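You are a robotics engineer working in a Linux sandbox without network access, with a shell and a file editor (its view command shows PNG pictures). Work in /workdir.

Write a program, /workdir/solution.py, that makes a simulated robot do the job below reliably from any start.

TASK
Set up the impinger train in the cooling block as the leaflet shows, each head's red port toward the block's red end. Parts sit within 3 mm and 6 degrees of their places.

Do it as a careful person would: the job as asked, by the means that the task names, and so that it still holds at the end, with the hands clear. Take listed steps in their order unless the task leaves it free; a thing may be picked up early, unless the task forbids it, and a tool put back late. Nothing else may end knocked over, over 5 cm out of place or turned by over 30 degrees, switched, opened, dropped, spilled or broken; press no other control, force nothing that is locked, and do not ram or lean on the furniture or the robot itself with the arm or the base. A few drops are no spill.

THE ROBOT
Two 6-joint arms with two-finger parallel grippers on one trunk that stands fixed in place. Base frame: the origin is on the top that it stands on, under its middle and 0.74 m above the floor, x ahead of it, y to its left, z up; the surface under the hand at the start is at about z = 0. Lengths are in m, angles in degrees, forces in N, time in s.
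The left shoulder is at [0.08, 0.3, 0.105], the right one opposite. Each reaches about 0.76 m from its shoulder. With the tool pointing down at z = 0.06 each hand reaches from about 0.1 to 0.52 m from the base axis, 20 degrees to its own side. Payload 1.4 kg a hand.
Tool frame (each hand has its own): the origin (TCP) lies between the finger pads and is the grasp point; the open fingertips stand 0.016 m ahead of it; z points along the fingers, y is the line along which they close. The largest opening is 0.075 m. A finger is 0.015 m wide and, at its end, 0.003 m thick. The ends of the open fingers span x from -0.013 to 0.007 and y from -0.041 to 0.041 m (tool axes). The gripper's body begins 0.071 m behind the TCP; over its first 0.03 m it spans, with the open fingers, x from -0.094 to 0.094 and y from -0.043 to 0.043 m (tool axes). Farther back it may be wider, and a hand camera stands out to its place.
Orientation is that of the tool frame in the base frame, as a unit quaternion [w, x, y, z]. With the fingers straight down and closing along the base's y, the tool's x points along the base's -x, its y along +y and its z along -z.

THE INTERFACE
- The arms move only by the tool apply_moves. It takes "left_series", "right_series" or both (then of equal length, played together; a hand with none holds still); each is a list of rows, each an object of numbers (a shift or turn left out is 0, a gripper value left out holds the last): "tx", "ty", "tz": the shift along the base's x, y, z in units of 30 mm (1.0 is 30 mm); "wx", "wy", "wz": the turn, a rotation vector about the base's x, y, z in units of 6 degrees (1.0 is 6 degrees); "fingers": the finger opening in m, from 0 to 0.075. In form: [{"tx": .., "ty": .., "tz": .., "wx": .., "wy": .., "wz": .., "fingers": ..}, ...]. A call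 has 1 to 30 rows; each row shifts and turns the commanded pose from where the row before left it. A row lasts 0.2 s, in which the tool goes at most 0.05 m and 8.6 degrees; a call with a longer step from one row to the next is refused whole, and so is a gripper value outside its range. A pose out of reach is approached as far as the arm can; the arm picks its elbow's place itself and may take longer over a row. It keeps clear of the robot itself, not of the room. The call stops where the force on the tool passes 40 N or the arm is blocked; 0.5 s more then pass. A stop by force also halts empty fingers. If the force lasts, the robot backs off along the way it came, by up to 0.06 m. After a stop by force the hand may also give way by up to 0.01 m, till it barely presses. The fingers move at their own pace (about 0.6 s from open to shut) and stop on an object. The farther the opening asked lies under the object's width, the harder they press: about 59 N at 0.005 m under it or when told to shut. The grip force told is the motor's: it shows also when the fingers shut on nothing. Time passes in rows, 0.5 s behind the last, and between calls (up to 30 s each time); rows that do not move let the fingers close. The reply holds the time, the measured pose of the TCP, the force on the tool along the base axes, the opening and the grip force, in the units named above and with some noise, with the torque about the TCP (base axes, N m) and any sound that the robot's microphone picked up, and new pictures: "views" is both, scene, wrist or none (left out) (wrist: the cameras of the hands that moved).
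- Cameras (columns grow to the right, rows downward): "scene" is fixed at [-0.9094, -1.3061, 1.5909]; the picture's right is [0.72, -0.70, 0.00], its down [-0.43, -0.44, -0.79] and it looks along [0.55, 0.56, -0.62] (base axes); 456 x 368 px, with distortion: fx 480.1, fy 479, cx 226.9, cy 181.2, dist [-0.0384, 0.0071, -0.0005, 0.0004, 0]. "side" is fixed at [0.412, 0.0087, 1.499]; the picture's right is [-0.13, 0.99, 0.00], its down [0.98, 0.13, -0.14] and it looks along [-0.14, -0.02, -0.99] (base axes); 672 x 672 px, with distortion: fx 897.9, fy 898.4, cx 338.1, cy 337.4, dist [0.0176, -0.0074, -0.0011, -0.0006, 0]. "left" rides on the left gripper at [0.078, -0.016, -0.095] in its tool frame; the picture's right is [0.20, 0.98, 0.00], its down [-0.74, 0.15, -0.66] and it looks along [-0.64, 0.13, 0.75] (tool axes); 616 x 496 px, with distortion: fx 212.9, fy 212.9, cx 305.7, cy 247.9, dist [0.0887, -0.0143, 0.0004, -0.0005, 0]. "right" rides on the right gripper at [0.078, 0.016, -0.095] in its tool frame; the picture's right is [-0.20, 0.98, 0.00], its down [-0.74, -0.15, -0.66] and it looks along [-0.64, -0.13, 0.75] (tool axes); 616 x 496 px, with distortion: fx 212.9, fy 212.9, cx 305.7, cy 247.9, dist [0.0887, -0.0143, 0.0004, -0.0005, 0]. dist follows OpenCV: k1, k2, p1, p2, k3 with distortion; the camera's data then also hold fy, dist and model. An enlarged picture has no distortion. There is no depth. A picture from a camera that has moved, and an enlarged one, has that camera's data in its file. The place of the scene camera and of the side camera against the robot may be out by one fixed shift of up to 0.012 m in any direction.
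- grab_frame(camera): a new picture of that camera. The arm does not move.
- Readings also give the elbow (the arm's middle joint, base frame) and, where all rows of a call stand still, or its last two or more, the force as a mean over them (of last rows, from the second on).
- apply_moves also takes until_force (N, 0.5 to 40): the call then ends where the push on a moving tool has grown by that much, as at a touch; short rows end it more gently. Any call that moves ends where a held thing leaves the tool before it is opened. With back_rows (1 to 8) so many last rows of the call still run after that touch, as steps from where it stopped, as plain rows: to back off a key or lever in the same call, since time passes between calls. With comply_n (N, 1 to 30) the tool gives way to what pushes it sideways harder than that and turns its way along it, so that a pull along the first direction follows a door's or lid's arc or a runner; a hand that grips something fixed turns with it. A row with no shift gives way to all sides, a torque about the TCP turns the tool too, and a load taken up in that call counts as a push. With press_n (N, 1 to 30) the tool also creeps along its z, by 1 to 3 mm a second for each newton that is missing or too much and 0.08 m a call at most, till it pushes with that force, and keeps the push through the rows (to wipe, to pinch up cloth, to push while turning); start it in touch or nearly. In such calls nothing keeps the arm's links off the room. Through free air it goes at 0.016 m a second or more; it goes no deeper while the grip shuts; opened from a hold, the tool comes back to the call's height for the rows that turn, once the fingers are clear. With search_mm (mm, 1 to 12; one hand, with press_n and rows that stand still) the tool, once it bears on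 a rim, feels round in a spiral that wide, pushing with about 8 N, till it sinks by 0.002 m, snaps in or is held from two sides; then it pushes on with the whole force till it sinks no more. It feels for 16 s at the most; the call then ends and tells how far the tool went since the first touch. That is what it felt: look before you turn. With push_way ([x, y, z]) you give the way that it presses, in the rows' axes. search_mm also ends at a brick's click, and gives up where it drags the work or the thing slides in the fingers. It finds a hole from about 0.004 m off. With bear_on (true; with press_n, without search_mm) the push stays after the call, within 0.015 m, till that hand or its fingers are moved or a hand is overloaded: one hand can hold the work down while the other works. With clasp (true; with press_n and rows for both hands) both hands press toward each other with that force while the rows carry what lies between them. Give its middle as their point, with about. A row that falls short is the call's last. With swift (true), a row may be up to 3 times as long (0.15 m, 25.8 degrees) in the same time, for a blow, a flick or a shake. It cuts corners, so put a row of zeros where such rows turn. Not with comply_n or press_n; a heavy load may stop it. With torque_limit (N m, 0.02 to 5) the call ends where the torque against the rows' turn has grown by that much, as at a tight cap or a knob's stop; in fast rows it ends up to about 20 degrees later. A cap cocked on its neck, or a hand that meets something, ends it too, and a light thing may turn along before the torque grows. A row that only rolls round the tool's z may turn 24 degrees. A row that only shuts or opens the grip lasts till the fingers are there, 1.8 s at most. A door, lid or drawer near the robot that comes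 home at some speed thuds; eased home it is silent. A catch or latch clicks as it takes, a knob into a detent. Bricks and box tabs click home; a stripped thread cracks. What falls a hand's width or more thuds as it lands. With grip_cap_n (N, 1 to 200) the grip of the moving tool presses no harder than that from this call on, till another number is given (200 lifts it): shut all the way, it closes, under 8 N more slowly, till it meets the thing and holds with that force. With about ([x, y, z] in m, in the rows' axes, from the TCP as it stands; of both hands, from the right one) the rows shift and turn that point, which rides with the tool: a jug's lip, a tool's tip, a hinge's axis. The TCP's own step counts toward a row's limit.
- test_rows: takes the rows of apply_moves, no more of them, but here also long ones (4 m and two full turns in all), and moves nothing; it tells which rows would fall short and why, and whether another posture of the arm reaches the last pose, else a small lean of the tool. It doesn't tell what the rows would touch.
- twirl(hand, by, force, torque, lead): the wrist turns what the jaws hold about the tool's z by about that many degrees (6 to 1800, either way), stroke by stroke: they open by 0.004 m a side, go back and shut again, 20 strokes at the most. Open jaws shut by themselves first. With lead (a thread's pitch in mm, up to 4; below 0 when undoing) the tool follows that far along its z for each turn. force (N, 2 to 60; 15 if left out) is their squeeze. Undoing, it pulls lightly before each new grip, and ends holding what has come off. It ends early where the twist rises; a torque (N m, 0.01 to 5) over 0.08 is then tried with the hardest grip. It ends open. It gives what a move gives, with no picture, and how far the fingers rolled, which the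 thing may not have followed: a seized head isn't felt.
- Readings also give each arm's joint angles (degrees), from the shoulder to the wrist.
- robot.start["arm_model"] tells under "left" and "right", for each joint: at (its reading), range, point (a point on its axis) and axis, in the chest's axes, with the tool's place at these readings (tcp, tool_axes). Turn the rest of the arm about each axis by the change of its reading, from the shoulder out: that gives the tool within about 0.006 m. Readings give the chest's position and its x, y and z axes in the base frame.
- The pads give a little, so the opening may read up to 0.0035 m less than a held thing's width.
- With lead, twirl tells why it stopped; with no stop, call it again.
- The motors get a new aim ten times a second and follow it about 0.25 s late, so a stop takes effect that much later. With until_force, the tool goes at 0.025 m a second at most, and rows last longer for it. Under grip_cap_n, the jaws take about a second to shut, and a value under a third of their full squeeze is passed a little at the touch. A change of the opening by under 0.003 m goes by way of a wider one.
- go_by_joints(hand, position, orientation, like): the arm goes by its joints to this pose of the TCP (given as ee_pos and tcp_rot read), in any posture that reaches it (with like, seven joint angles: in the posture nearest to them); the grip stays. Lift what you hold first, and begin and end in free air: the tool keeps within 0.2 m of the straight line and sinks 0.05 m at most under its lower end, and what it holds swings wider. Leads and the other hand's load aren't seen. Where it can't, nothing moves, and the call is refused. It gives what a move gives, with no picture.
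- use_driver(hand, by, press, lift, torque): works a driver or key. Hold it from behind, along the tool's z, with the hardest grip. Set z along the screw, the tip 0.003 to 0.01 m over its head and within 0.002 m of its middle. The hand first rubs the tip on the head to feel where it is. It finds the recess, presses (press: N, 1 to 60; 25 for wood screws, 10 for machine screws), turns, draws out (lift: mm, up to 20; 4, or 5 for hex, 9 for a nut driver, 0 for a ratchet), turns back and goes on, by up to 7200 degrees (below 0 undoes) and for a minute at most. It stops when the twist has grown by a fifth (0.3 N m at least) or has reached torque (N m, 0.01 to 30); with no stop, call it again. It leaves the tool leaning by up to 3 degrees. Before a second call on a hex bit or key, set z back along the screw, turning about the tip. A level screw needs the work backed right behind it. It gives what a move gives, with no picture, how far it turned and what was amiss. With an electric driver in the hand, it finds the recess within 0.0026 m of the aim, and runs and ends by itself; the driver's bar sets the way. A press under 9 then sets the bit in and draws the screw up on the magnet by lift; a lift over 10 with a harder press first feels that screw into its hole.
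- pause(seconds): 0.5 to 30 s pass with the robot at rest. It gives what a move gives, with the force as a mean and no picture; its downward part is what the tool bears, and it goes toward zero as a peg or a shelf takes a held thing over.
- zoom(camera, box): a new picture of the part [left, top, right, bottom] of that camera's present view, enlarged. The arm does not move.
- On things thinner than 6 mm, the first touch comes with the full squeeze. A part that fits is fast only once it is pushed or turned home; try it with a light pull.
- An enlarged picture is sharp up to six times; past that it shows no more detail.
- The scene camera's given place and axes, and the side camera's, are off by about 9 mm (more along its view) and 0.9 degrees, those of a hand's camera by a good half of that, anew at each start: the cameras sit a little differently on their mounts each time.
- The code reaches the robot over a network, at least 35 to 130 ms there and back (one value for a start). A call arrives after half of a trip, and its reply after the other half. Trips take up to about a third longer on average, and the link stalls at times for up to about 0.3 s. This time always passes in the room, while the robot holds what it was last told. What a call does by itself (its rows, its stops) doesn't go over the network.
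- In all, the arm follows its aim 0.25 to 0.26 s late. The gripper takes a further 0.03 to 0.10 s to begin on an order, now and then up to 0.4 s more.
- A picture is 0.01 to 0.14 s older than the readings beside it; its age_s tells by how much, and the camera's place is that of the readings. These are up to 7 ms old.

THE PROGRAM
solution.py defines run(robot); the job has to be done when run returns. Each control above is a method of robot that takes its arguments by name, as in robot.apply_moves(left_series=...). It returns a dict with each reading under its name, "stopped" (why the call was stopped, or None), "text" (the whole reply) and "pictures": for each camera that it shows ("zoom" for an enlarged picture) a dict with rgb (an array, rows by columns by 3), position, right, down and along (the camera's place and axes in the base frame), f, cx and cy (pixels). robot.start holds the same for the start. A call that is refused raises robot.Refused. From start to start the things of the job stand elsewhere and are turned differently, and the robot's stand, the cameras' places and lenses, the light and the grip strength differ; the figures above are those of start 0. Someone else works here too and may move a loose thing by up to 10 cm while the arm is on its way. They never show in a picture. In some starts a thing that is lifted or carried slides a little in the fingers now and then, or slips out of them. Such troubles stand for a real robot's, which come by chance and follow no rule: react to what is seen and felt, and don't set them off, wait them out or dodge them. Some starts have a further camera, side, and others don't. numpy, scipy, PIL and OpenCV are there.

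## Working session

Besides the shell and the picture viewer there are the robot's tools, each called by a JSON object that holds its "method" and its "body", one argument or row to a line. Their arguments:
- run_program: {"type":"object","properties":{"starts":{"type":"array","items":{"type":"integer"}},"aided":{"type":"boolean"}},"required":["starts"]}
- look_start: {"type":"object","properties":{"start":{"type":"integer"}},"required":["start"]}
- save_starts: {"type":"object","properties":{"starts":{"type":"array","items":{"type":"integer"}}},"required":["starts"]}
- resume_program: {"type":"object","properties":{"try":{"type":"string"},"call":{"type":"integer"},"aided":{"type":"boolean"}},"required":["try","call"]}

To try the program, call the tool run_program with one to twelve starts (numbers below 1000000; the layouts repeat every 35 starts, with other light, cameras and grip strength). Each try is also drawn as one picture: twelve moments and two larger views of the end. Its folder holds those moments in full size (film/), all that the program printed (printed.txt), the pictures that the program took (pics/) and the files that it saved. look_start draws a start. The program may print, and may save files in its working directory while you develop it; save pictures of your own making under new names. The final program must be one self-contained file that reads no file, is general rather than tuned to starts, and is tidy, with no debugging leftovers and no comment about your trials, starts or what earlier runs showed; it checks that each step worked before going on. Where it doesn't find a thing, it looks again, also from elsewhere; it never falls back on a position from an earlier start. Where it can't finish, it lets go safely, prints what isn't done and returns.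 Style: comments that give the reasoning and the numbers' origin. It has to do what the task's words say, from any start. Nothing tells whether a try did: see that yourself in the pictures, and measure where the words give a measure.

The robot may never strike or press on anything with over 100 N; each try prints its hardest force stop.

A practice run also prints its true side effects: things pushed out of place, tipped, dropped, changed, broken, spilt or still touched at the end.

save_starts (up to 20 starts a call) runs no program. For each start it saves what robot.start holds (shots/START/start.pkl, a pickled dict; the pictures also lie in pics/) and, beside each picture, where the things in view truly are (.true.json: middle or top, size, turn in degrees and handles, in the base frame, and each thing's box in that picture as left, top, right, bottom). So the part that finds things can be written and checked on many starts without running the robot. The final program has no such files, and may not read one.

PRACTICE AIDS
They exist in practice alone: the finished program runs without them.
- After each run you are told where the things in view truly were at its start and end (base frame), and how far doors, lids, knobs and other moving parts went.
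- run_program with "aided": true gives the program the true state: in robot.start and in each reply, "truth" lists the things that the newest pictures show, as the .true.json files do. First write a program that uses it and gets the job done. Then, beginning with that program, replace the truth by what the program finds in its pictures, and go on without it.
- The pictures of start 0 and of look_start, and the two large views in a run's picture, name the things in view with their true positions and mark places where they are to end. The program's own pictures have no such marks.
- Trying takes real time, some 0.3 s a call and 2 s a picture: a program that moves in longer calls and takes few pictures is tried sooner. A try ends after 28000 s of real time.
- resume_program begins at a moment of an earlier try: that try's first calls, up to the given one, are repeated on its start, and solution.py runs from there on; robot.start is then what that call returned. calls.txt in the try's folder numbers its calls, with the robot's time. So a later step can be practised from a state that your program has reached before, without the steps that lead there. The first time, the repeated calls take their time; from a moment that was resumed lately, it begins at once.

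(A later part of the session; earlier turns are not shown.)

{"method": "run_program", "body": {
  "starts": [106,107,110,111,112,113,114,115,117,118,120,121]
}}

```text
start 106: the program ran to its end; ended at 1025 s after 683 calls; force stops 0; side effects: none; picture: runs/029_start106/film.png
truly, at the start (base frame, m): impinger bottle middle [0.232, 0.165, 0.053], turned -162.0 degrees; impinger bottle middle [0.129, -0.181, 0.053], turned -16.0 degrees; impinger bottle middle [0.466, -0.143, 0.053], turned 174.0 degrees; impinger bottle middle [0.157, -0.109, 0.053], turned 64.0 degrees; impinger head middle [0.466, -0.32, 0.012], turned -61.0 degrees; impinger head middle [0.318, -0.093, 0.018], turned 172.0 degrees; impinger head middle [0.119, -0.519, 0.018], turned -79.0 degrees; impinger head middle [0.354, -0.578, 0.018], turned 77.0 degrees; bridge tube middle [0.304, -0.311, 0.024], turned -131.0 degrees; bridge tube middle [0.429, 0.038, 0.024], turned -172.0 degrees; bridge tube middle [0.325, -0.005, 0.024], turned 116.0 degrees; inlet nozzle middle [0.482, -0.196, 0.008], turned 132.0 degrees; outlet nipple middle [0.496, 0.103, 0.021], turned -7.0 degrees; display board middle [0.367, 0.375, 0.007], turned -90.0 degrees; air pump middle [0.445, 0.425, 0.022], turned 0.0 degrees; battery cell middle [0.283, 0.385, 0.016], turned 90.0 degrees
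truly, at the end (base frame, m): impinger bottle middle [0.375, -0.105, 0.059], turned -136.0 degrees; impinger bottle middle [0.375, -0.175, 0.059], turned -72.0 degrees; impinger bottle middle [0.375, -0.245, 0.059], turned 132.0 degrees; impinger bottle middle [0.375, -0.315, 0.059], turned -37.0 degrees; impinger head middle [0.375, -0.245, 0.079], turned -90.0 degrees; impinger head middle [0.375, -0.315, 0.079], turned -89.0 degrees; impinger head middle [0.375, -0.105, 0.079], turned -91.0 degrees; impinger head middle [0.376, -0.175, 0.079], turned -90.0 degrees; bridge tube middle [0.375, -0.28, 0.144], turned -90.0 degrees; bridge tube middle [0.375, -0.141, 0.144], turned -90.0 degrees; bridge tube middle [0.376, -0.209, 0.144], turned 90.0 degrees; inlet nozzle middle [0.376, -0.095, 0.141], turned -76.0 degrees; outlet nipple middle [0.376, -0.325, 0.141], turned 12.0 degrees; head stand middle [0.277, -0.475, 0.048], turned -2.0 degrees; battery cell middle [0.247, 0.385, 0.016], turned -90.0 degrees; battery cell middle [0.283, 0.385, 0.016], turned 90.0 degrees
Trying again: the bridge does not sit properly.
The impinger train is set up.

start 107: the program ran to its end; ended at 1099 s after 748 calls; force stops 0; side effects: none; picture: runs/029_start107/film.png
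truly, at the start (base frame, m): impinger bottle middle [0.117, 0.01, 0.053], turned -150.0 degrees; impinger bottle middle [0.242, 0.308, 0.053], turned 43.0 degrees; impinger bottle middle [0.46, 0.114, 0.053], turned 81.0 degrees; impinger bottle middle [0.374, 0.213, 0.053], turned -161.0 degrees; impinger head middle [0.368, -0.484, 0.018], turned 69.0 degrees; impinger head middle [0.381, -0.362, 0.018], turned 148.0 degrees; impinger head middle [0.315, -0.345, 0.011], turned -54.0 degrees; impinger head middle [0.173, -0.475, 0.024], turned 177.0 degrees; bridge tube middle [0.128, 0.066, 0.024], turned 156.0 degrees; bridge tube middle [0.434, -0.194, 0.024], turned 53.0 degrees; bridge tube middle [0.313, 0.129, 0.024], turned 118.0 degrees; inlet nozzle middle [0.171, -0.071, 0.021], turned -88.0 degrees; outlet nipple middle [0.334, -0.097, 0.021], turned 98.0 degrees; head stand middle [0.263, -0.413, 0.048], turned -5.0 degrees; display board middle [0.367, 0.475, 0.007], turned -90.0 degrees; battery cell middle [0.283, 0.485, 0.016], turned 90.0 degrees
truly, at the end (base frame, m): impinger bottle middle [0.375, -0.005, 0.059], turned -176.0 degrees; impinger bottle middle [0.375, -0.075, 0.059], turned -18.0 degrees; impinger bottle middle [0.375, -0.145, 0.059], turned 106.0 degrees; impinger bottle middle [0.375, -0.215, 0.059], turned 78.0 degrees; impinger head middle [0.375, -0.075, 0.079], turned -89.0 degrees; impinger head middle [0.375, -0.005, 0.079], turned -91.0 degrees; impinger head middle [0.376, -0.145, 0.079], turned -90.0 degrees; impinger head middle [0.375, -0.215, 0.079], turned -90.0 degrees; bridge tube middle [0.375, -0.039, 0.144], turned 90.0 degrees; bridge tube middle [0.376, -0.179, 0.144], turned 90.0 degrees; bridge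 tube middle [0.375, -0.109, 0.144], turned 91.0 degrees; inlet nozzle middle [0.375, 0.006, 0.141], turned -58.0 degrees; outlet nipple middle [0.376, -0.225, 0.141], turned 165.0 degrees; battery cell middle [0.247, 0.485, 0.016], turned -90.0 degrees; head stand middle [0.263, -0.413, 0.048], turned -5.0 degrees; battery cell middle [0.283, 0.485, 0.016], turned 90.0 degrees
The impinger train is set up.

start 110: the program ran to its end; ended at 1087 s after 758 calls; force stops 0; side effects: none; picture: runs/029_start110/film.png
truly, at the start (base frame, m): impinger bottle middle [0.429, 0.018, 0.053], turned -9.0 degrees; impinger bottle middle [0.31, -0.113, 0.053], turned 84.0 degrees; impinger bottle middle [0.315, 0.051, 0.053], turned 53.0 degrees; impinger bottle middle [0.321, -0.198, 0.053], turned 65.0 degrees; impinger head middle [0.427, -0.213, 0.018], turned 15.0 degrees; impinger head middle [0.506, -0.469, 0.018], turned 7.0 degrees; impinger head middle [0.182, -0.33, 0.016], turned 113.0 degrees; impinger head middle [0.488, -0.333, 0.018], turned -60.0 degrees; bridge tube middle [0.147, 0.07, 0.024], turned 156.0 degrees; bridge tube middle [0.168, -0.247, 0.024], turned -37.0 degrees; bridge tube middle [0.145, -0.471, 0.024], turned -58.0 degrees; inlet nozzle middle [0.311, -0.255, 0.021], turned -65.0 degrees; outlet nipple middle [0.19, -0.15, 0.021], turned -159.0 degrees; display board middle [0.367, 0.375, 0.007], turned -90.0 degrees; air pump middle [0.445, 0.425, 0.022], turned 0.0 degrees; battery cell middle [0.283, 0.385, 0.016], turned 90.0 degrees
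truly, at the end (base frame, m): impinger bottle middle [0.375, -0.175, 0.059], turned 29.0 degrees; impinger bottle middle [0.375, -0.105, 0.059], turned 64.0 degrees; impinger bottle middle [0.375, -0.245, 0.059], turned 55.0 degrees; impinger bottle middle [0.375, -0.315, 0.059], turned 42.0 degrees; impinger head middle [0.375, -0.105, 0.079], turned -92.0 degrees; impinger head middle [0.376, -0.315, 0.079], turned -91.0 degrees; impinger head middle [0.375, -0.176, 0.079], turned -88.0 degrees; impinger head middle [0.376, -0.245, 0.079], turned -90.0 degrees; bridge tube middle [0.374, -0.14, 0.144], turned 90.0 degrees; bridge tube middle [0.376, -0.28, 0.144], turned 90.0 degrees; bridge tube middle [0.376, -0.21, 0.144], turned 91.0 degrees; inlet nozzle middle [0.375, -0.094, 0.141], turned 60.0 degrees; outlet nipple middle [0.376, -0.326, 0.141], turned 160.0 degrees; battery cell middle [0.247, 0.385, 0.016], turned -90.0 degrees; head stand middle [0.335, -0.48, 0.048], turned 0.0 degrees; battery cell middle [0.283, 0.385, 0.016], turned 90.0 degrees
The impinger train is set up.

start 111: the program ran to its end; ended at 1151 s after 779 calls; force stops 0; side effects: none; picture: runs/029_start111/film.png
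truly, at the start (base frame, m): impinger bottle middle [0.418, 0.096, 0.053], turned -130.0 degrees; impinger bottle middle [0.246, 0.112, 0.053], turned -125.0 degrees; impinger bottle middle [0.192, 0.208, 0.053], turned -76.0 degrees; impinger bottle middle [0.362, 0.288, 0.053], turned -108.0 degrees; impinger head middle [0.511, -0.417, 0.018], turned 150.0 degrees; impinger head middle [0.155, -0.201, 0.018], turned 75.0 degrees; impinger head middle [0.285, -0.471, 0.018], turned -132.0 degrees; impinger head middle [0.316, -0.129, 0.018], turned -176.0 degrees; bridge tube middle [0.463, -0.155, 0.024], turned -163.0 degrees; bridge tube middle [0.464, -0.084, 0.024], turned 100.0 degrees; bridge tube middle [0.328, -0.047, 0.024], turned 73.0 degrees; inlet nozzle middle [0.101, -0.128, 0.021], turned -58.0 degrees; outlet nipple middle [0.327, 0.207, 0.021], turned 58.0 degrees; head stand middle [0.335, -0.38, 0.048], turned 0.0 degrees; display board middle [0.367, 0.475, 0.007], turned -90.0 degrees; battery cell middle [0.283, 0.485, 0.016], turned 90.0 degrees
truly, at the end (base frame, m): impinger bottle middle [0.375, -0.075, 0.059], turned 175.0 degrees; impinger bottle middle [0.375, -0.005, 0.059], turned -82.0 degrees; impinger bottle middle [0.375, -0.145, 0.059], turned -31.0 degrees; impinger bottle middle [0.375, -0.215, 0.059], turned 173.0 degrees; impinger head middle [0.376, -0.075, 0.079], turned -90.0 degrees; impinger head middle [0.376, -0.005, 0.079], turned -90.0 degrees; impinger head middle [0.376, -0.145, 0.079], turned -90.0 degrees; impinger head middle [0.375, -0.215, 0.079], turned -91.0 degrees; bridge tube middle [0.376, -0.04, 0.144], turned -90.0 degrees; bridge tube middle [0.376, -0.109, 0.144], turned 90.0 degrees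; bridge tube middle [0.376, -0.179, 0.144], turned 89.0 degrees; inlet nozzle middle [0.376, 0.006, 0.141], turned -14.0 degrees; outlet nipple middle [0.375, -0.225, 0.141], turned -169.0 degrees; battery cell middle [0.247, 0.485, 0.016], turned -90.0 degrees; battery cell middle [0.283, 0.485, 0.016], turned 90.0 degrees; cell block middle [0.265, 0.485, 0.011], turned -90.0 degrees
Trying again: the fingers did not close on the nipple as they should.
Trying again: the nipple was not where it had been.
The impinger train is set up.

start 112: the program ran to its end; ended at 1100 s after 750 calls; force stops 0; side effects: none; picture: runs/029_start112/film.png
truly, at the start (base frame, m): impinger bottle middle [0.37, 0.074, 0.053], turned -155.0 degrees; impinger bottle middle [0.312, -0.182, 0.053], turned 29.0 degrees; impinger bottle middle [0.324, -0.037, 0.053], turned 145.0 degrees; impinger bottle middle [0.153, -0.135, 0.053], turned -118.0 degrees; impinger head middle [0.453, -0.393, 0.013], turned 121.0 degrees; impinger head middle [0.431, -0.248, 0.012], turned -13.0 degrees; impinger head middle [0.154, -0.446, 0.018], turned -27.0 degrees; impinger head middle [0.462, -0.303, 0.018], turned 129.0 degrees; bridge tube middle [0.306, -0.314, 0.024], turned 46.0 degrees; bridge tube middle [0.224, -0.113, 0.024], turned -167.0 degrees; bridge tube middle [0.486, -0.382, 0.006], turned 91.0 degrees; inlet nozzle middle [0.149, -0.616, 0.021], turned -146.0 degrees; outlet nipple middle [0.316, -0.477, 0.021], turned 13.0 degrees; air pump middle [0.445, 0.325, 0.022], turned 0.0 degrees; display board middle [0.367, 0.275, 0.007], turned -90.0 degrees; battery cell middle [0.283, 0.285, 0.016], turned 90.0 degrees
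truly, at the end (base frame, m): impinger bottle middle [0.375, -0.275, 0.059], turned 146.0 degrees; impinger bottle middle [0.375, -0.205, 0.059], turned 36.0 degrees; impinger bottle middle [0.375, -0.345, 0.059], turned 34.0 degrees; impinger bottle middle [0.375, -0.415, 0.059], turned 142.0 degrees; impinger head middle [0.376, -0.205, 0.079], turned -91.0 degrees; impinger head middle [0.374, -0.415, 0.079], turned -92.0 degrees; impinger head middle [0.375, -0.275, 0.079], turned -89.0 degrees; impinger head middle [0.375, -0.345, 0.079], turned -91.0 degrees; bridge tube middle [0.375, -0.31, 0.144], turned 90.0 degrees; bridge tube middle [0.375, -0.24, 0.144], turned 90.0 degrees; bridge tube middle [0.375, -0.379, 0.144], turned 90.0 degrees; inlet nozzle middle [0.376, -0.195, 0.141], turned -82.0 degrees; outlet nipple middle [0.374, -0.426, 0.141], turned -92.0 degrees; head stand middle [0.335, -0.58, 0.048], turned 0.0 degrees; fittings block middle [0.25, -0.31, 0.01], turned -90.0 degrees; battery cell middle [0.247, 0.285, 0.016], turned -90.0 degrees
The impinger train is set up.

start 113: the program ran to its end; ended at 1027 s after 710 calls; force stops 0; side effects: none; picture: runs/029_start113/film.png
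truly, at the start (base frame, m): impinger bottle middle [0.45, 0.253, 0.053], turned -52.0 degrees; impinger bottle middle [0.266, 0.289, 0.053], turned -132.0 degrees; impinger bottle middle [0.315, 0.364, 0.053], turned -41.0 degrees; impinger bottle middle [0.309, 0.03, 0.053], turned 163.0 degrees; impinger head middle [0.459, 0.029, 0.011], turned -65.0 degrees; impinger head middle [0.441, -0.385, 0.018], turned -31.0 degrees; impinger head middle [0.167, -0.222, 0.018], turned -114.0 degrees; impinger head middle [0.283, -0.238, 0.024], turned 19.0 degrees; bridge tube middle [0.499, 0.34, 0.024], turned 47.0 degrees; bridge tube middle [0.488, -0.113, 0.024], turned 97.0 degrees; bridge tube middle [0.095, 0.095, 0.024], turned 69.0 degrees; inlet nozzle middle [0.291, -0.026, 0.021], turned 54.0 degrees; outlet nipple middle [0.356, 0.281, 0.021], turned -128.0 degrees; head stand middle [0.313, -0.297, 0.048], turned 1.0 degrees; display board middle [0.367, 0.575, 0.007], turned -90.0 degrees; cell block middle [0.265, 0.585, 0.011], turned -90.0 degrees
truly, at the end (base frame, m): impinger bottle middle [0.375, 0.095, 0.059], turned -105.0 degrees; impinger bottle middle [0.375, 0.025, 0.059], turned 164.0 degrees; impinger bottle middle [0.375, -0.045, 0.059], turned -74.0 degrees; impinger bottle middle [0.375, -0.115, 0.059], turned 137.0 degrees; impinger head middle [0.376, 0.095, 0.079], turned -90.0 degrees; impinger head middle [0.376, 0.025, 0.079], turned -90.0 degrees; impinger head middle [0.376, -0.045, 0.079], turned -91.0 degrees; impinger head middle [0.375, -0.114, 0.079], turned -90.0 degrees; bridge tube middle [0.376, 0.06, 0.144], turned -90.0 degrees; bridge tube middle [0.375, -0.079, 0.144], turned 89.0 degrees; bridge tube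 middle [0.376, -0.009, 0.144], turned 90.0 degrees; inlet nozzle middle [0.376, 0.105, 0.141], turned 42.0 degrees; outlet nipple middle [0.375, -0.125, 0.141], turned 102.0 degrees; cell block middle [0.265, 0.585, 0.011], turned -90.0 degrees; display board middle [0.367, 0.575, 0.007], turned -90.0 degrees; head stand middle [0.313, -0.297, 0.048], turned 1.0 degrees
The impinger train is set up.

start 114: the program ran to its end; ended at 1192 s after 794 calls; force stops 0; side effects: none; picture: runs/029_start114/film.png
truly, at the start (base frame, m): impinger bottle middle [0.305, -0.108, 0.053], turned -1.0 degrees; impinger bottle middle [0.316, -0.247, 0.053], turned 59.0 degrees; impinger bottle middle [0.112, 0.038, 0.053], turned 2.0 degrees; impinger bottle middle [0.433, 0.057, 0.053], turned 32.0 degrees; impinger head middle [0.312, -0.595, 0.018], turned 82.0 degrees; impinger head middle [0.384, -0.602, 0.018], turned 4.0 degrees; impinger head middle [0.522, -0.517, 0.018], turned 54.0 degrees; impinger head middle [0.162, -0.37, 0.018], turned -79.0 degrees; bridge tube middle [0.141, -0.121, 0.024], turned 25.0 degrees; bridge tube middle [0.462, -0.209, 0.024], turned -126.0 degrees; bridge tube middle [0.125, -0.476, 0.024], turned -81.0 degrees; inlet nozzle middle [0.307, 0.038, 0.021], turned 67.0 degrees; outlet nipple middle [0.213, 0.027, 0.021], turned -117.0 degrees; display board middle [0.367, 0.375, 0.007], turned -90.0 degrees; air pump middle [0.445, 0.425, 0.022], turned 0.0 degrees; battery cell middle [0.283, 0.385, 0.016], turned 90.0 degrees
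truly, at the end (base frame, m): impinger bottle middle [0.375, -0.105, 0.059], turned -2.0 degrees; impinger bottle middle [0.375, -0.175, 0.059], turned 20.0 degrees; impinger bottle middle [0.375, -0.245, 0.059], turned -77.0 degrees; impinger bottle middle [0.375, -0.315, 0.059], turned -20.0 degrees; impinger head middle [0.375, -0.105, 0.079], turned -90.0 degrees; impinger head middle [0.375, -0.315, 0.079], turned -90.0 degrees; impinger head middle [0.375, -0.174, 0.079], turned -90.0 degrees; impinger head middle [0.376, -0.245, 0.079], turned -91.0 degrees; bridge tube middle [0.376, -0.21, 0.144], turned -90.0 degrees; bridge tube middle [0.375, -0.14, 0.144], turned -89.0 degrees; bridge tube middle [0.375, -0.28, 0.144], turned -91.0 degrees; inlet nozzle middle [0.375, -0.094, 0.141], turned 119.0 degrees; outlet nipple middle [0.375, -0.325, 0.141], turned -115.0 degrees; head stand middle [0.367, -0.523, 0.048], turned -8.0 degrees; battery cell middle [0.247, 0.385, 0.016], turned -90.0 degrees; cell block middle [0.265, 0.385, 0.011], turned -90.0 degrees
The impinger train is set up.

start 115: the program ran to its end; ended at 1330 s after 853 calls; force stops 0; side effects: none; picture: runs/029_start115/film.png
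truly, at the start (base frame, m): impinger bottle middle [0.261, 0.134, 0.053], turned -126.0 degrees; impinger bottle middle [0.099, 0.004, 0.053], turned -13.0 degrees; impinger bottle middle [0.122, 0.139, 0.053], turned 154.0 degrees; impinger bottle middle [0.198, 0.225, 0.053], turned 147.0 degrees; impinger head middle [0.134, -0.19, 0.018], turned 12.0 degrees; impinger head middle [0.438, -0.303, 0.018], turned -67.0 degrees; impinger head middle [0.275, -0.428, 0.018], turned 28.0 degrees; impinger head middle [0.417, -0.461, 0.018], turned -153.0 degrees; bridge tube middle [0.118, -0.125, 0.024], turned -173.0 degrees; bridge tube middle [0.214, 0.01, 0.024], turned -90.0 degrees; bridge tube middle [0.337, 0.156, 0.024], turned 83.0 degrees; inlet nozzle middle [0.179, -0.058, 0.021], turned -3.0 degrees; outlet nipple middle [0.315, -0.099, 0.021], turned 139.0 degrees; head stand middle [0.292, -0.388, 0.048], turned 6.0 degrees; display board middle [0.367, 0.475, 0.007], turned -90.0 degrees; battery cell middle [0.283, 0.485, 0.016], turned 90.0 degrees
truly, at the end (base frame, m): impinger bottle middle [0.375, -0.075, 0.059], turned -150.0 degrees; impinger bottle middle [0.375, -0.005, 0.059], turned -30.0 degrees; impinger bottle middle [0.375, -0.145, 0.059], turned 101.0 degrees; impinger bottle middle [0.375, -0.215, 0.059], turned 126.0 degrees; impinger head middle [0.374, -0.075, 0.079], turned -89.0 degrees; impinger head middle [0.375, -0.214, 0.079], turned -90.0 degrees; impinger head middle [0.375, -0.145, 0.079], turned -89.0 degrees; impinger head middle [0.375, -0.006, 0.079], turned -91.0 degrees; bridge tube middle [0.375, -0.18, 0.144], turned -90.0 degrees; bridge tube middle [0.375, -0.11, 0.144], turned -90.0 degrees; bridge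 tube middle [0.375, -0.04, 0.144], turned 89.0 degrees; inlet nozzle middle [0.376, 0.005, 0.141], turned 53.0 degrees; outlet nipple middle [0.375, -0.225, 0.141], turned -138.0 degrees; battery cell middle [0.283, 0.485, 0.016], turned 90.0 degrees; cell block middle [0.265, 0.485, 0.011], turned -90.0 degrees; head stand middle [0.292, -0.388, 0.048], turned 6.0 degrees
Trying again: the right arm was stopped: stopped in row 8 (right hand): the held thing left the tool; the commanded pose is now the measured one.
The impinger train is set up.

start 117: the program ran to its end; ended at 1150 s after 816 calls; force stops 0; side effects: none; picture: runs/029_start117/film.png
truly, at the start (base frame, m): impinger bottle middle [0.144, -0.139, 0.053], turned -86.0 degrees; impinger bottle middle [0.366, 0.265, 0.053], turned -118.0 degrees; impinger bottle middle [0.253, 0.159, 0.053], turned 49.0 degrees; impinger bottle middle [0.311, -0.058, 0.053], turned -165.0 degrees; impinger head middle [0.316, -0.134, 0.031], turned -17.0 degrees; impinger head middle [0.449, -0.338, 0.018], turned 111.0 degrees; impinger head middle [0.475, -0.202, 0.018], turned -24.0 degrees; impinger head middle [0.449, -0.435, 0.018], turned 102.0 degrees; bridge tube middle [0.135, -0.211, 0.024], turned -121.0 degrees; bridge tube middle [0.456, -0.097, 0.024], turned 102.0 degrees; bridge tube middle [0.139, -0.441, 0.024], turned -39.0 degrees; inlet nozzle middle [0.43, 0.067, 0.021], turned 4.0 degrees; outlet nipple middle [0.25, -0.049, 0.029], turned -156.0 degrees; head stand middle [0.362, -0.379, 0.048], turned 4.0 degrees; display board middle [0.367, 0.475, 0.007], turned -90.0 degrees; battery cell middle [0.283, 0.485, 0.016], turned 90.0 degrees
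truly, at the end (base frame, m): impinger bottle middle [0.375, -0.005, 0.059], turned -120.0 degrees; impinger bottle middle [0.375, -0.075, 0.059], turned 141.0 degrees; impinger bottle middle [0.375, -0.145, 0.059], turned -62.0 degrees; impinger bottle middle [0.375, -0.215, 0.059], turned 151.0 degrees; impinger head middle [0.376, -0.215, 0.079], turned -90.0 degrees; impinger head middle [0.376, -0.145, 0.079], turned -91.0 degrees; impinger head middle [0.375, -0.004, 0.079], turned -90.0 degrees; impinger head middle [0.376, -0.075, 0.079], turned -90.0 degrees; bridge tube middle [0.376, -0.111, 0.144], turned -89.0 degrees; bridge tube middle [0.375, -0.039, 0.144], turned 91.0 degrees; bridge tube middle [0.376, -0.18, 0.144], turned -90.0 degrees; inlet nozzle middle [0.375, 0.006, 0.141], turned 6.0 degrees; outlet nipple middle [0.376, -0.225, 0.141], turned 132.0 degrees; battery cell middle [0.247, 0.485, 0.016], turned -90.0 degrees; cell block middle [0.265, 0.485, 0.011], turned -90.0 degrees; battery cell middle [0.283, 0.485, 0.016], turned 90.0 degrees
Trying again: the nipple lies otherwise than it seemed.
The impinger train is set up.

start 118: the program ran to its end; ended at 1188 s after 800 calls; force stops 0; side effects: none; picture: runs/029_start118/film.png
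truly, at the start (base frame, m): impinger bottle middle [0.237, 0.052, 0.053], turned 22.0 degrees; impinger bottle middle [0.4, 0.007, 0.053], turned -20.0 degrees; impinger bottle middle [0.326, -0.07, 0.053], turned -154.0 degrees; impinger bottle middle [0.44, 0.166, 0.053], turned -150.0 degrees; impinger head middle [0.506, -0.438, 0.018], turned 2.0 degrees; impinger head middle [0.452, -0.206, 0.024], turned 148.0 degrees; impinger head middle [0.459, -0.615, 0.018], turned -118.0 degrees; impinger head middle [0.458, -0.299, 0.031], turned -90.0 degrees; bridge tube middle [0.292, -0.388, 0.024], turned -104.0 degrees; bridge tube middle [0.154, -0.032, 0.024], turned -106.0 degrees; bridge tube middle [0.272, 0.008, 0.024], turned 1.0 degrees; inlet nozzle middle [0.153, -0.281, 0.021], turned 155.0 degrees; outlet nipple middle [0.332, -0.214, 0.021], turned -122.0 degrees; display board middle [0.367, 0.375, 0.007], turned -90.0 degrees; air pump middle [0.445, 0.425, 0.022], turned 0.0 degrees; battery cell middle [0.283, 0.385, 0.016], turned 90.0 degrees
truly, at the end (base frame, m): impinger bottle middle [0.375, -0.175, 0.059], turned -14.0 degrees; impinger bottle middle [0.375, -0.105, 0.059], turned -44.0 degrees; impinger bottle middle [0.375, -0.245, 0.059], turned -177.0 degrees; impinger bottle middle [0.375, -0.315, 0.059], turned 139.0 degrees; impinger head middle [0.375, -0.105, 0.079], turned -90.0 degrees; impinger head middle [0.375, -0.316, 0.079], turned -90.0 degrees; impinger head middle [0.376, -0.245, 0.079], turned -90.0 degrees; impinger head middle [0.375, -0.175, 0.079], turned -91.0 degrees; bridge tube middle [0.375, -0.211, 0.144], turned -89.0 degrees; bridge tube middle [0.376, -0.28, 0.144], turned 90.0 degrees; bridge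 tube middle [0.375, -0.139, 0.144], turned 90.0 degrees; inlet nozzle middle [0.375, -0.094, 0.141], turned 111.0 degrees; outlet nipple middle [0.375, -0.326, 0.141], turned -66.0 degrees; head stand middle [0.338, -0.516, 0.048], turned -11.0 degrees; battery cell middle [0.247, 0.385, 0.016], turned -90.0 degrees; cell block middle [0.265, 0.385, 0.011], turned -90.0 degrees
Trying again: the nozzle does not sit properly.
The impinger train is set up.

start 120: the program ran to its end; ended at 1041 s after 730 calls; force stops 0; side effects: none; picture: runs/029_start120/film.png
truly, at the start (base frame, m): impinger bottle middle [0.348, 0.017, 0.053], turned -109.0 degrees; impinger bottle middle [0.245, 0.17, 0.053], turned 46.0 degrees; impinger bottle middle [0.395, 0.11, 0.053], turned -84.0 degrees; impinger bottle middle [0.184, -0.111, 0.053], turned 112.0 degrees; impinger head middle [0.396, -0.372, 0.024], turned 38.0 degrees; impinger head middle [0.181, -0.294, 0.017], turned 84.0 degrees; impinger head middle [0.185, -0.498, 0.018], turned 99.0 degrees; impinger head middle [0.319, -0.141, 0.018], turned -10.0 degrees; bridge tube middle [0.44, -0.105, 0.024], turned 116.0 degrees; bridge tube middle [0.166, -0.02, 0.024], turned -174.0 degrees; bridge tube middle [0.413, -0.518, 0.024], turned -73.0 degrees; inlet nozzle middle [0.325, -0.033, 0.008], turned -107.0 degrees; outlet nipple middle [0.178, -0.189, 0.021], turned -51.0 degrees; head stand middle [0.335, -0.43, 0.048], turned 0.0 degrees; display board middle [0.367, 0.425, 0.007], turned -90.0 degrees; battery cell middle [0.283, 0.435, 0.016], turned 90.0 degrees
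truly, at the end (base frame, m): impinger bottle middle [0.375, -0.055, 0.059], turned -146.0 degrees; impinger bottle middle [0.375, -0.125, 0.059], turned 11.0 degrees; impinger bottle middle [0.375, -0.195, 0.059], turned -132.0 degrees; impinger bottle middle [0.375, -0.265, 0.059], turned 53.0 degrees; impinger head middle [0.375, -0.054, 0.079], turned -91.0 degrees; impinger head middle [0.375, -0.125, 0.079], turned -89.0 degrees; impinger head middle [0.376, -0.195, 0.079], turned -90.0 degrees; impinger head middle [0.376, -0.265, 0.079], turned -90.0 degrees; bridge tube middle [0.375, -0.089, 0.144], turned 90.0 degrees; bridge tube middle [0.376, -0.159, 0.144], turned 91.0 degrees; bridge tube middle [0.376, -0.23, 0.144], turned -90.0 degrees; inlet nozzle middle [0.375, -0.044, 0.141], turned 100.0 degrees; outlet nipple middle [0.376, -0.275, 0.141], turned 19.0 degrees; battery cell middle [0.247, 0.435, 0.016], turned -90.0 degrees; cell block middle [0.265, 0.435, 0.011], turned -90.0 degrees; battery cell middle [0.283, 0.435, 0.016], turned 90.0 degrees
The impinger train is set up.

start 121: the program ran to its end; ended at 1099 s after 703 calls; force stops 0; side effects: none; picture: runs/029_start121/film.png
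truly, at the start (base frame, m): impinger bottle middle [0.187, -0.13, 0.053], turned 160.0 degrees; impinger bottle middle [0.413, 0.058, 0.053], turned 121.0 degrees; impinger bottle middle [0.107, 0.057, 0.053], turned 34.0 degrees; impinger bottle middle [0.386, 0.13, 0.053], turned 118.0 degrees; impinger head middle [0.221, -0.392, 0.018], turned -54.0 degrees; impinger head middle [0.479, -0.356, 0.018], turned 173.0 degrees; impinger head middle [0.316, -0.333, 0.018], turned -6.0 degrees; impinger head middle [0.502, 0.025, 0.049], turned 13.0 degrees; bridge tube middle [0.315, 0.191, 0.024], turned -57.0 degrees; bridge tube middle [0.154, -0.031, 0.024], turned 93.0 degrees; bridge tube middle [0.278, 0.083, 0.024], turned -91.0 degrees; inlet nozzle middle [0.301, -0.52, 0.021], turned 148.0 degrees; outlet nipple middle [0.164, -0.185, 0.021], turned -142.0 degrees; head stand middle [0.335, -0.43, 0.048], turned 0.0 degrees; display board middle [0.367, 0.425, 0.007], turned -90.0 degrees; battery cell middle [0.283, 0.435, 0.016], turned 90.0 degrees
truly, at the end (base frame, m): impinger bottle middle [0.375, -0.055, 0.059], turned 155.0 degrees; impinger bottle middle [0.375, -0.125, 0.059], turned 109.0 degrees; impinger bottle middle [0.375, -0.195, 0.059], turned -32.0 degrees; impinger bottle middle [0.375, -0.265, 0.059], turned 64.0 degrees; impinger head middle [0.376, -0.265, 0.079], turned -91.0 degrees; impinger head middle [0.375, -0.055, 0.079], turned -90.0 degrees; impinger head middle [0.375, -0.195, 0.079], turned -90.0 degrees; impinger head middle [0.375, -0.125, 0.079], turned -90.0 degrees; bridge tube middle [0.376, -0.231, 0.144], turned -90.0 degrees; bridge tube middle [0.375, -0.09, 0.144], turned 90.0 degrees; bridge tube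 middle [0.375, -0.16, 0.144], turned -89.0 degrees; inlet nozzle middle [0.375, -0.045, 0.141], turned -159.0 degrees; outlet nipple middle [0.376, -0.276, 0.141], turned 173.0 degrees; battery cell middle [0.247, 0.435, 0.016], turned -90.0 degrees; battery cell middle [0.283, 0.435, 0.016], turned 90.0 degrees; cell block middle [0.265, 0.435, 0.011], turned -90.0 degrees
Trying again: the head was not where it had been.
The impinger train is set up.
```

```bash
cd /workdir; python3 - <<'E'
import cv2,glob
for f in sorted(glob.glob('runs/029_*/film.png'))[:1]: print(cv2.imread(f).shape)
E
cat tmp/sh.py | head -30
```

```text
(1000, 1280, 3)
from lib import *
size=int(sys.argv[1]); cols=int(sys.argv[2]); ims=[]
for a in sys.argv[3:]:
    if '_' in a: run=a.replace('_','_start') if 'start' not in a else a; continue
    crop=a.endswith('c'); raw=a.endswith('r'); al=a.endswith('a'); a=a.rstrip('cra')
    ns=range(int(a.split('-')[0]),int(a.split('-')[-1])+1)
    for n in ns:
        v,b,o,t=load(run,n); ims.append(overlay(v,[] if raw else b+[x for x in o if al],size,b[:1] if crop else None,o,f'{n} {v.name} {t}',balls=al))
cv2.imwrite('/workdir/tmp/o.png',mont(ims,cols))
```

View /workdir/runs/029_start115/film.png

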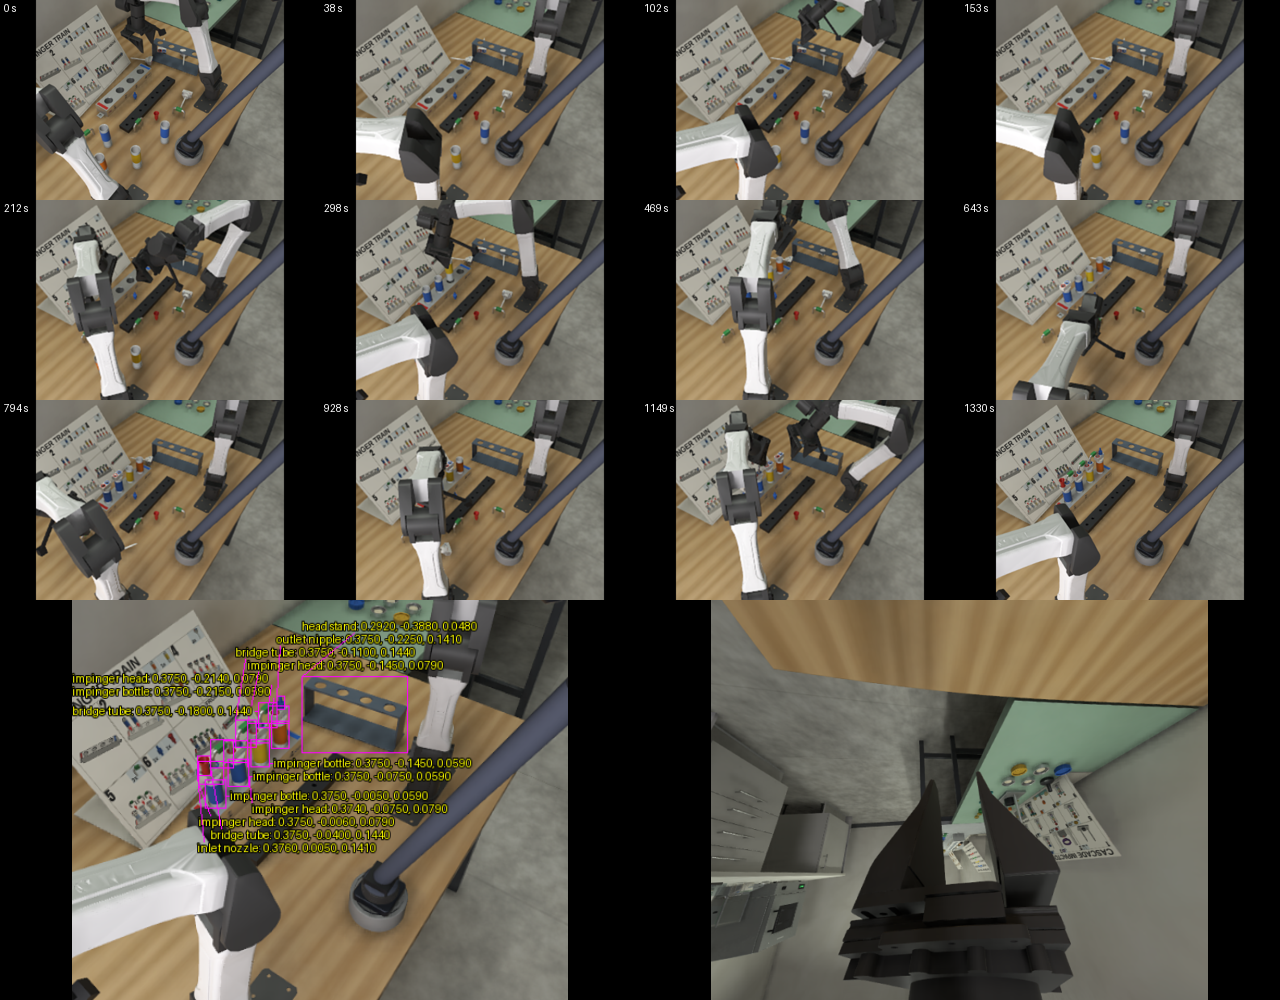

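```bash
cd /workdir; cat > tmp/ends.py <<'E'
import cv2,glob,os,sys,numpy as np
rows=[]
for d in sorted(glob.glob(f'/workdir/runs/{sys.argv[1]}_*')):
    fs=sorted(glob.glob(d+'/pics/*zoom.png'),key=lambda f:int(os.path.basename(f).split('_')[0]))[-5:]
    ims=[]
    for f in fs:
        im=cv2.resize(cv2.imread(f),(190,160),interpolation=cv2.INTER_AREA); ims.append(im)
    r=np.hstack(ims); cv2.putText(r,d.split('start')[1],(3,16),0,.6,(0,255,255),2); rows.append(r)
rows+=[rows[0]*0]*(len(rows)%2)
cv2.imwrite('/workdir/tmp/o.png',np.vstack([np.hstack(rows[k:k+2]) for k in range(0,len(rows),2)]))
E
python3 tmp/ends.py 029
```

```text
(no output)
```

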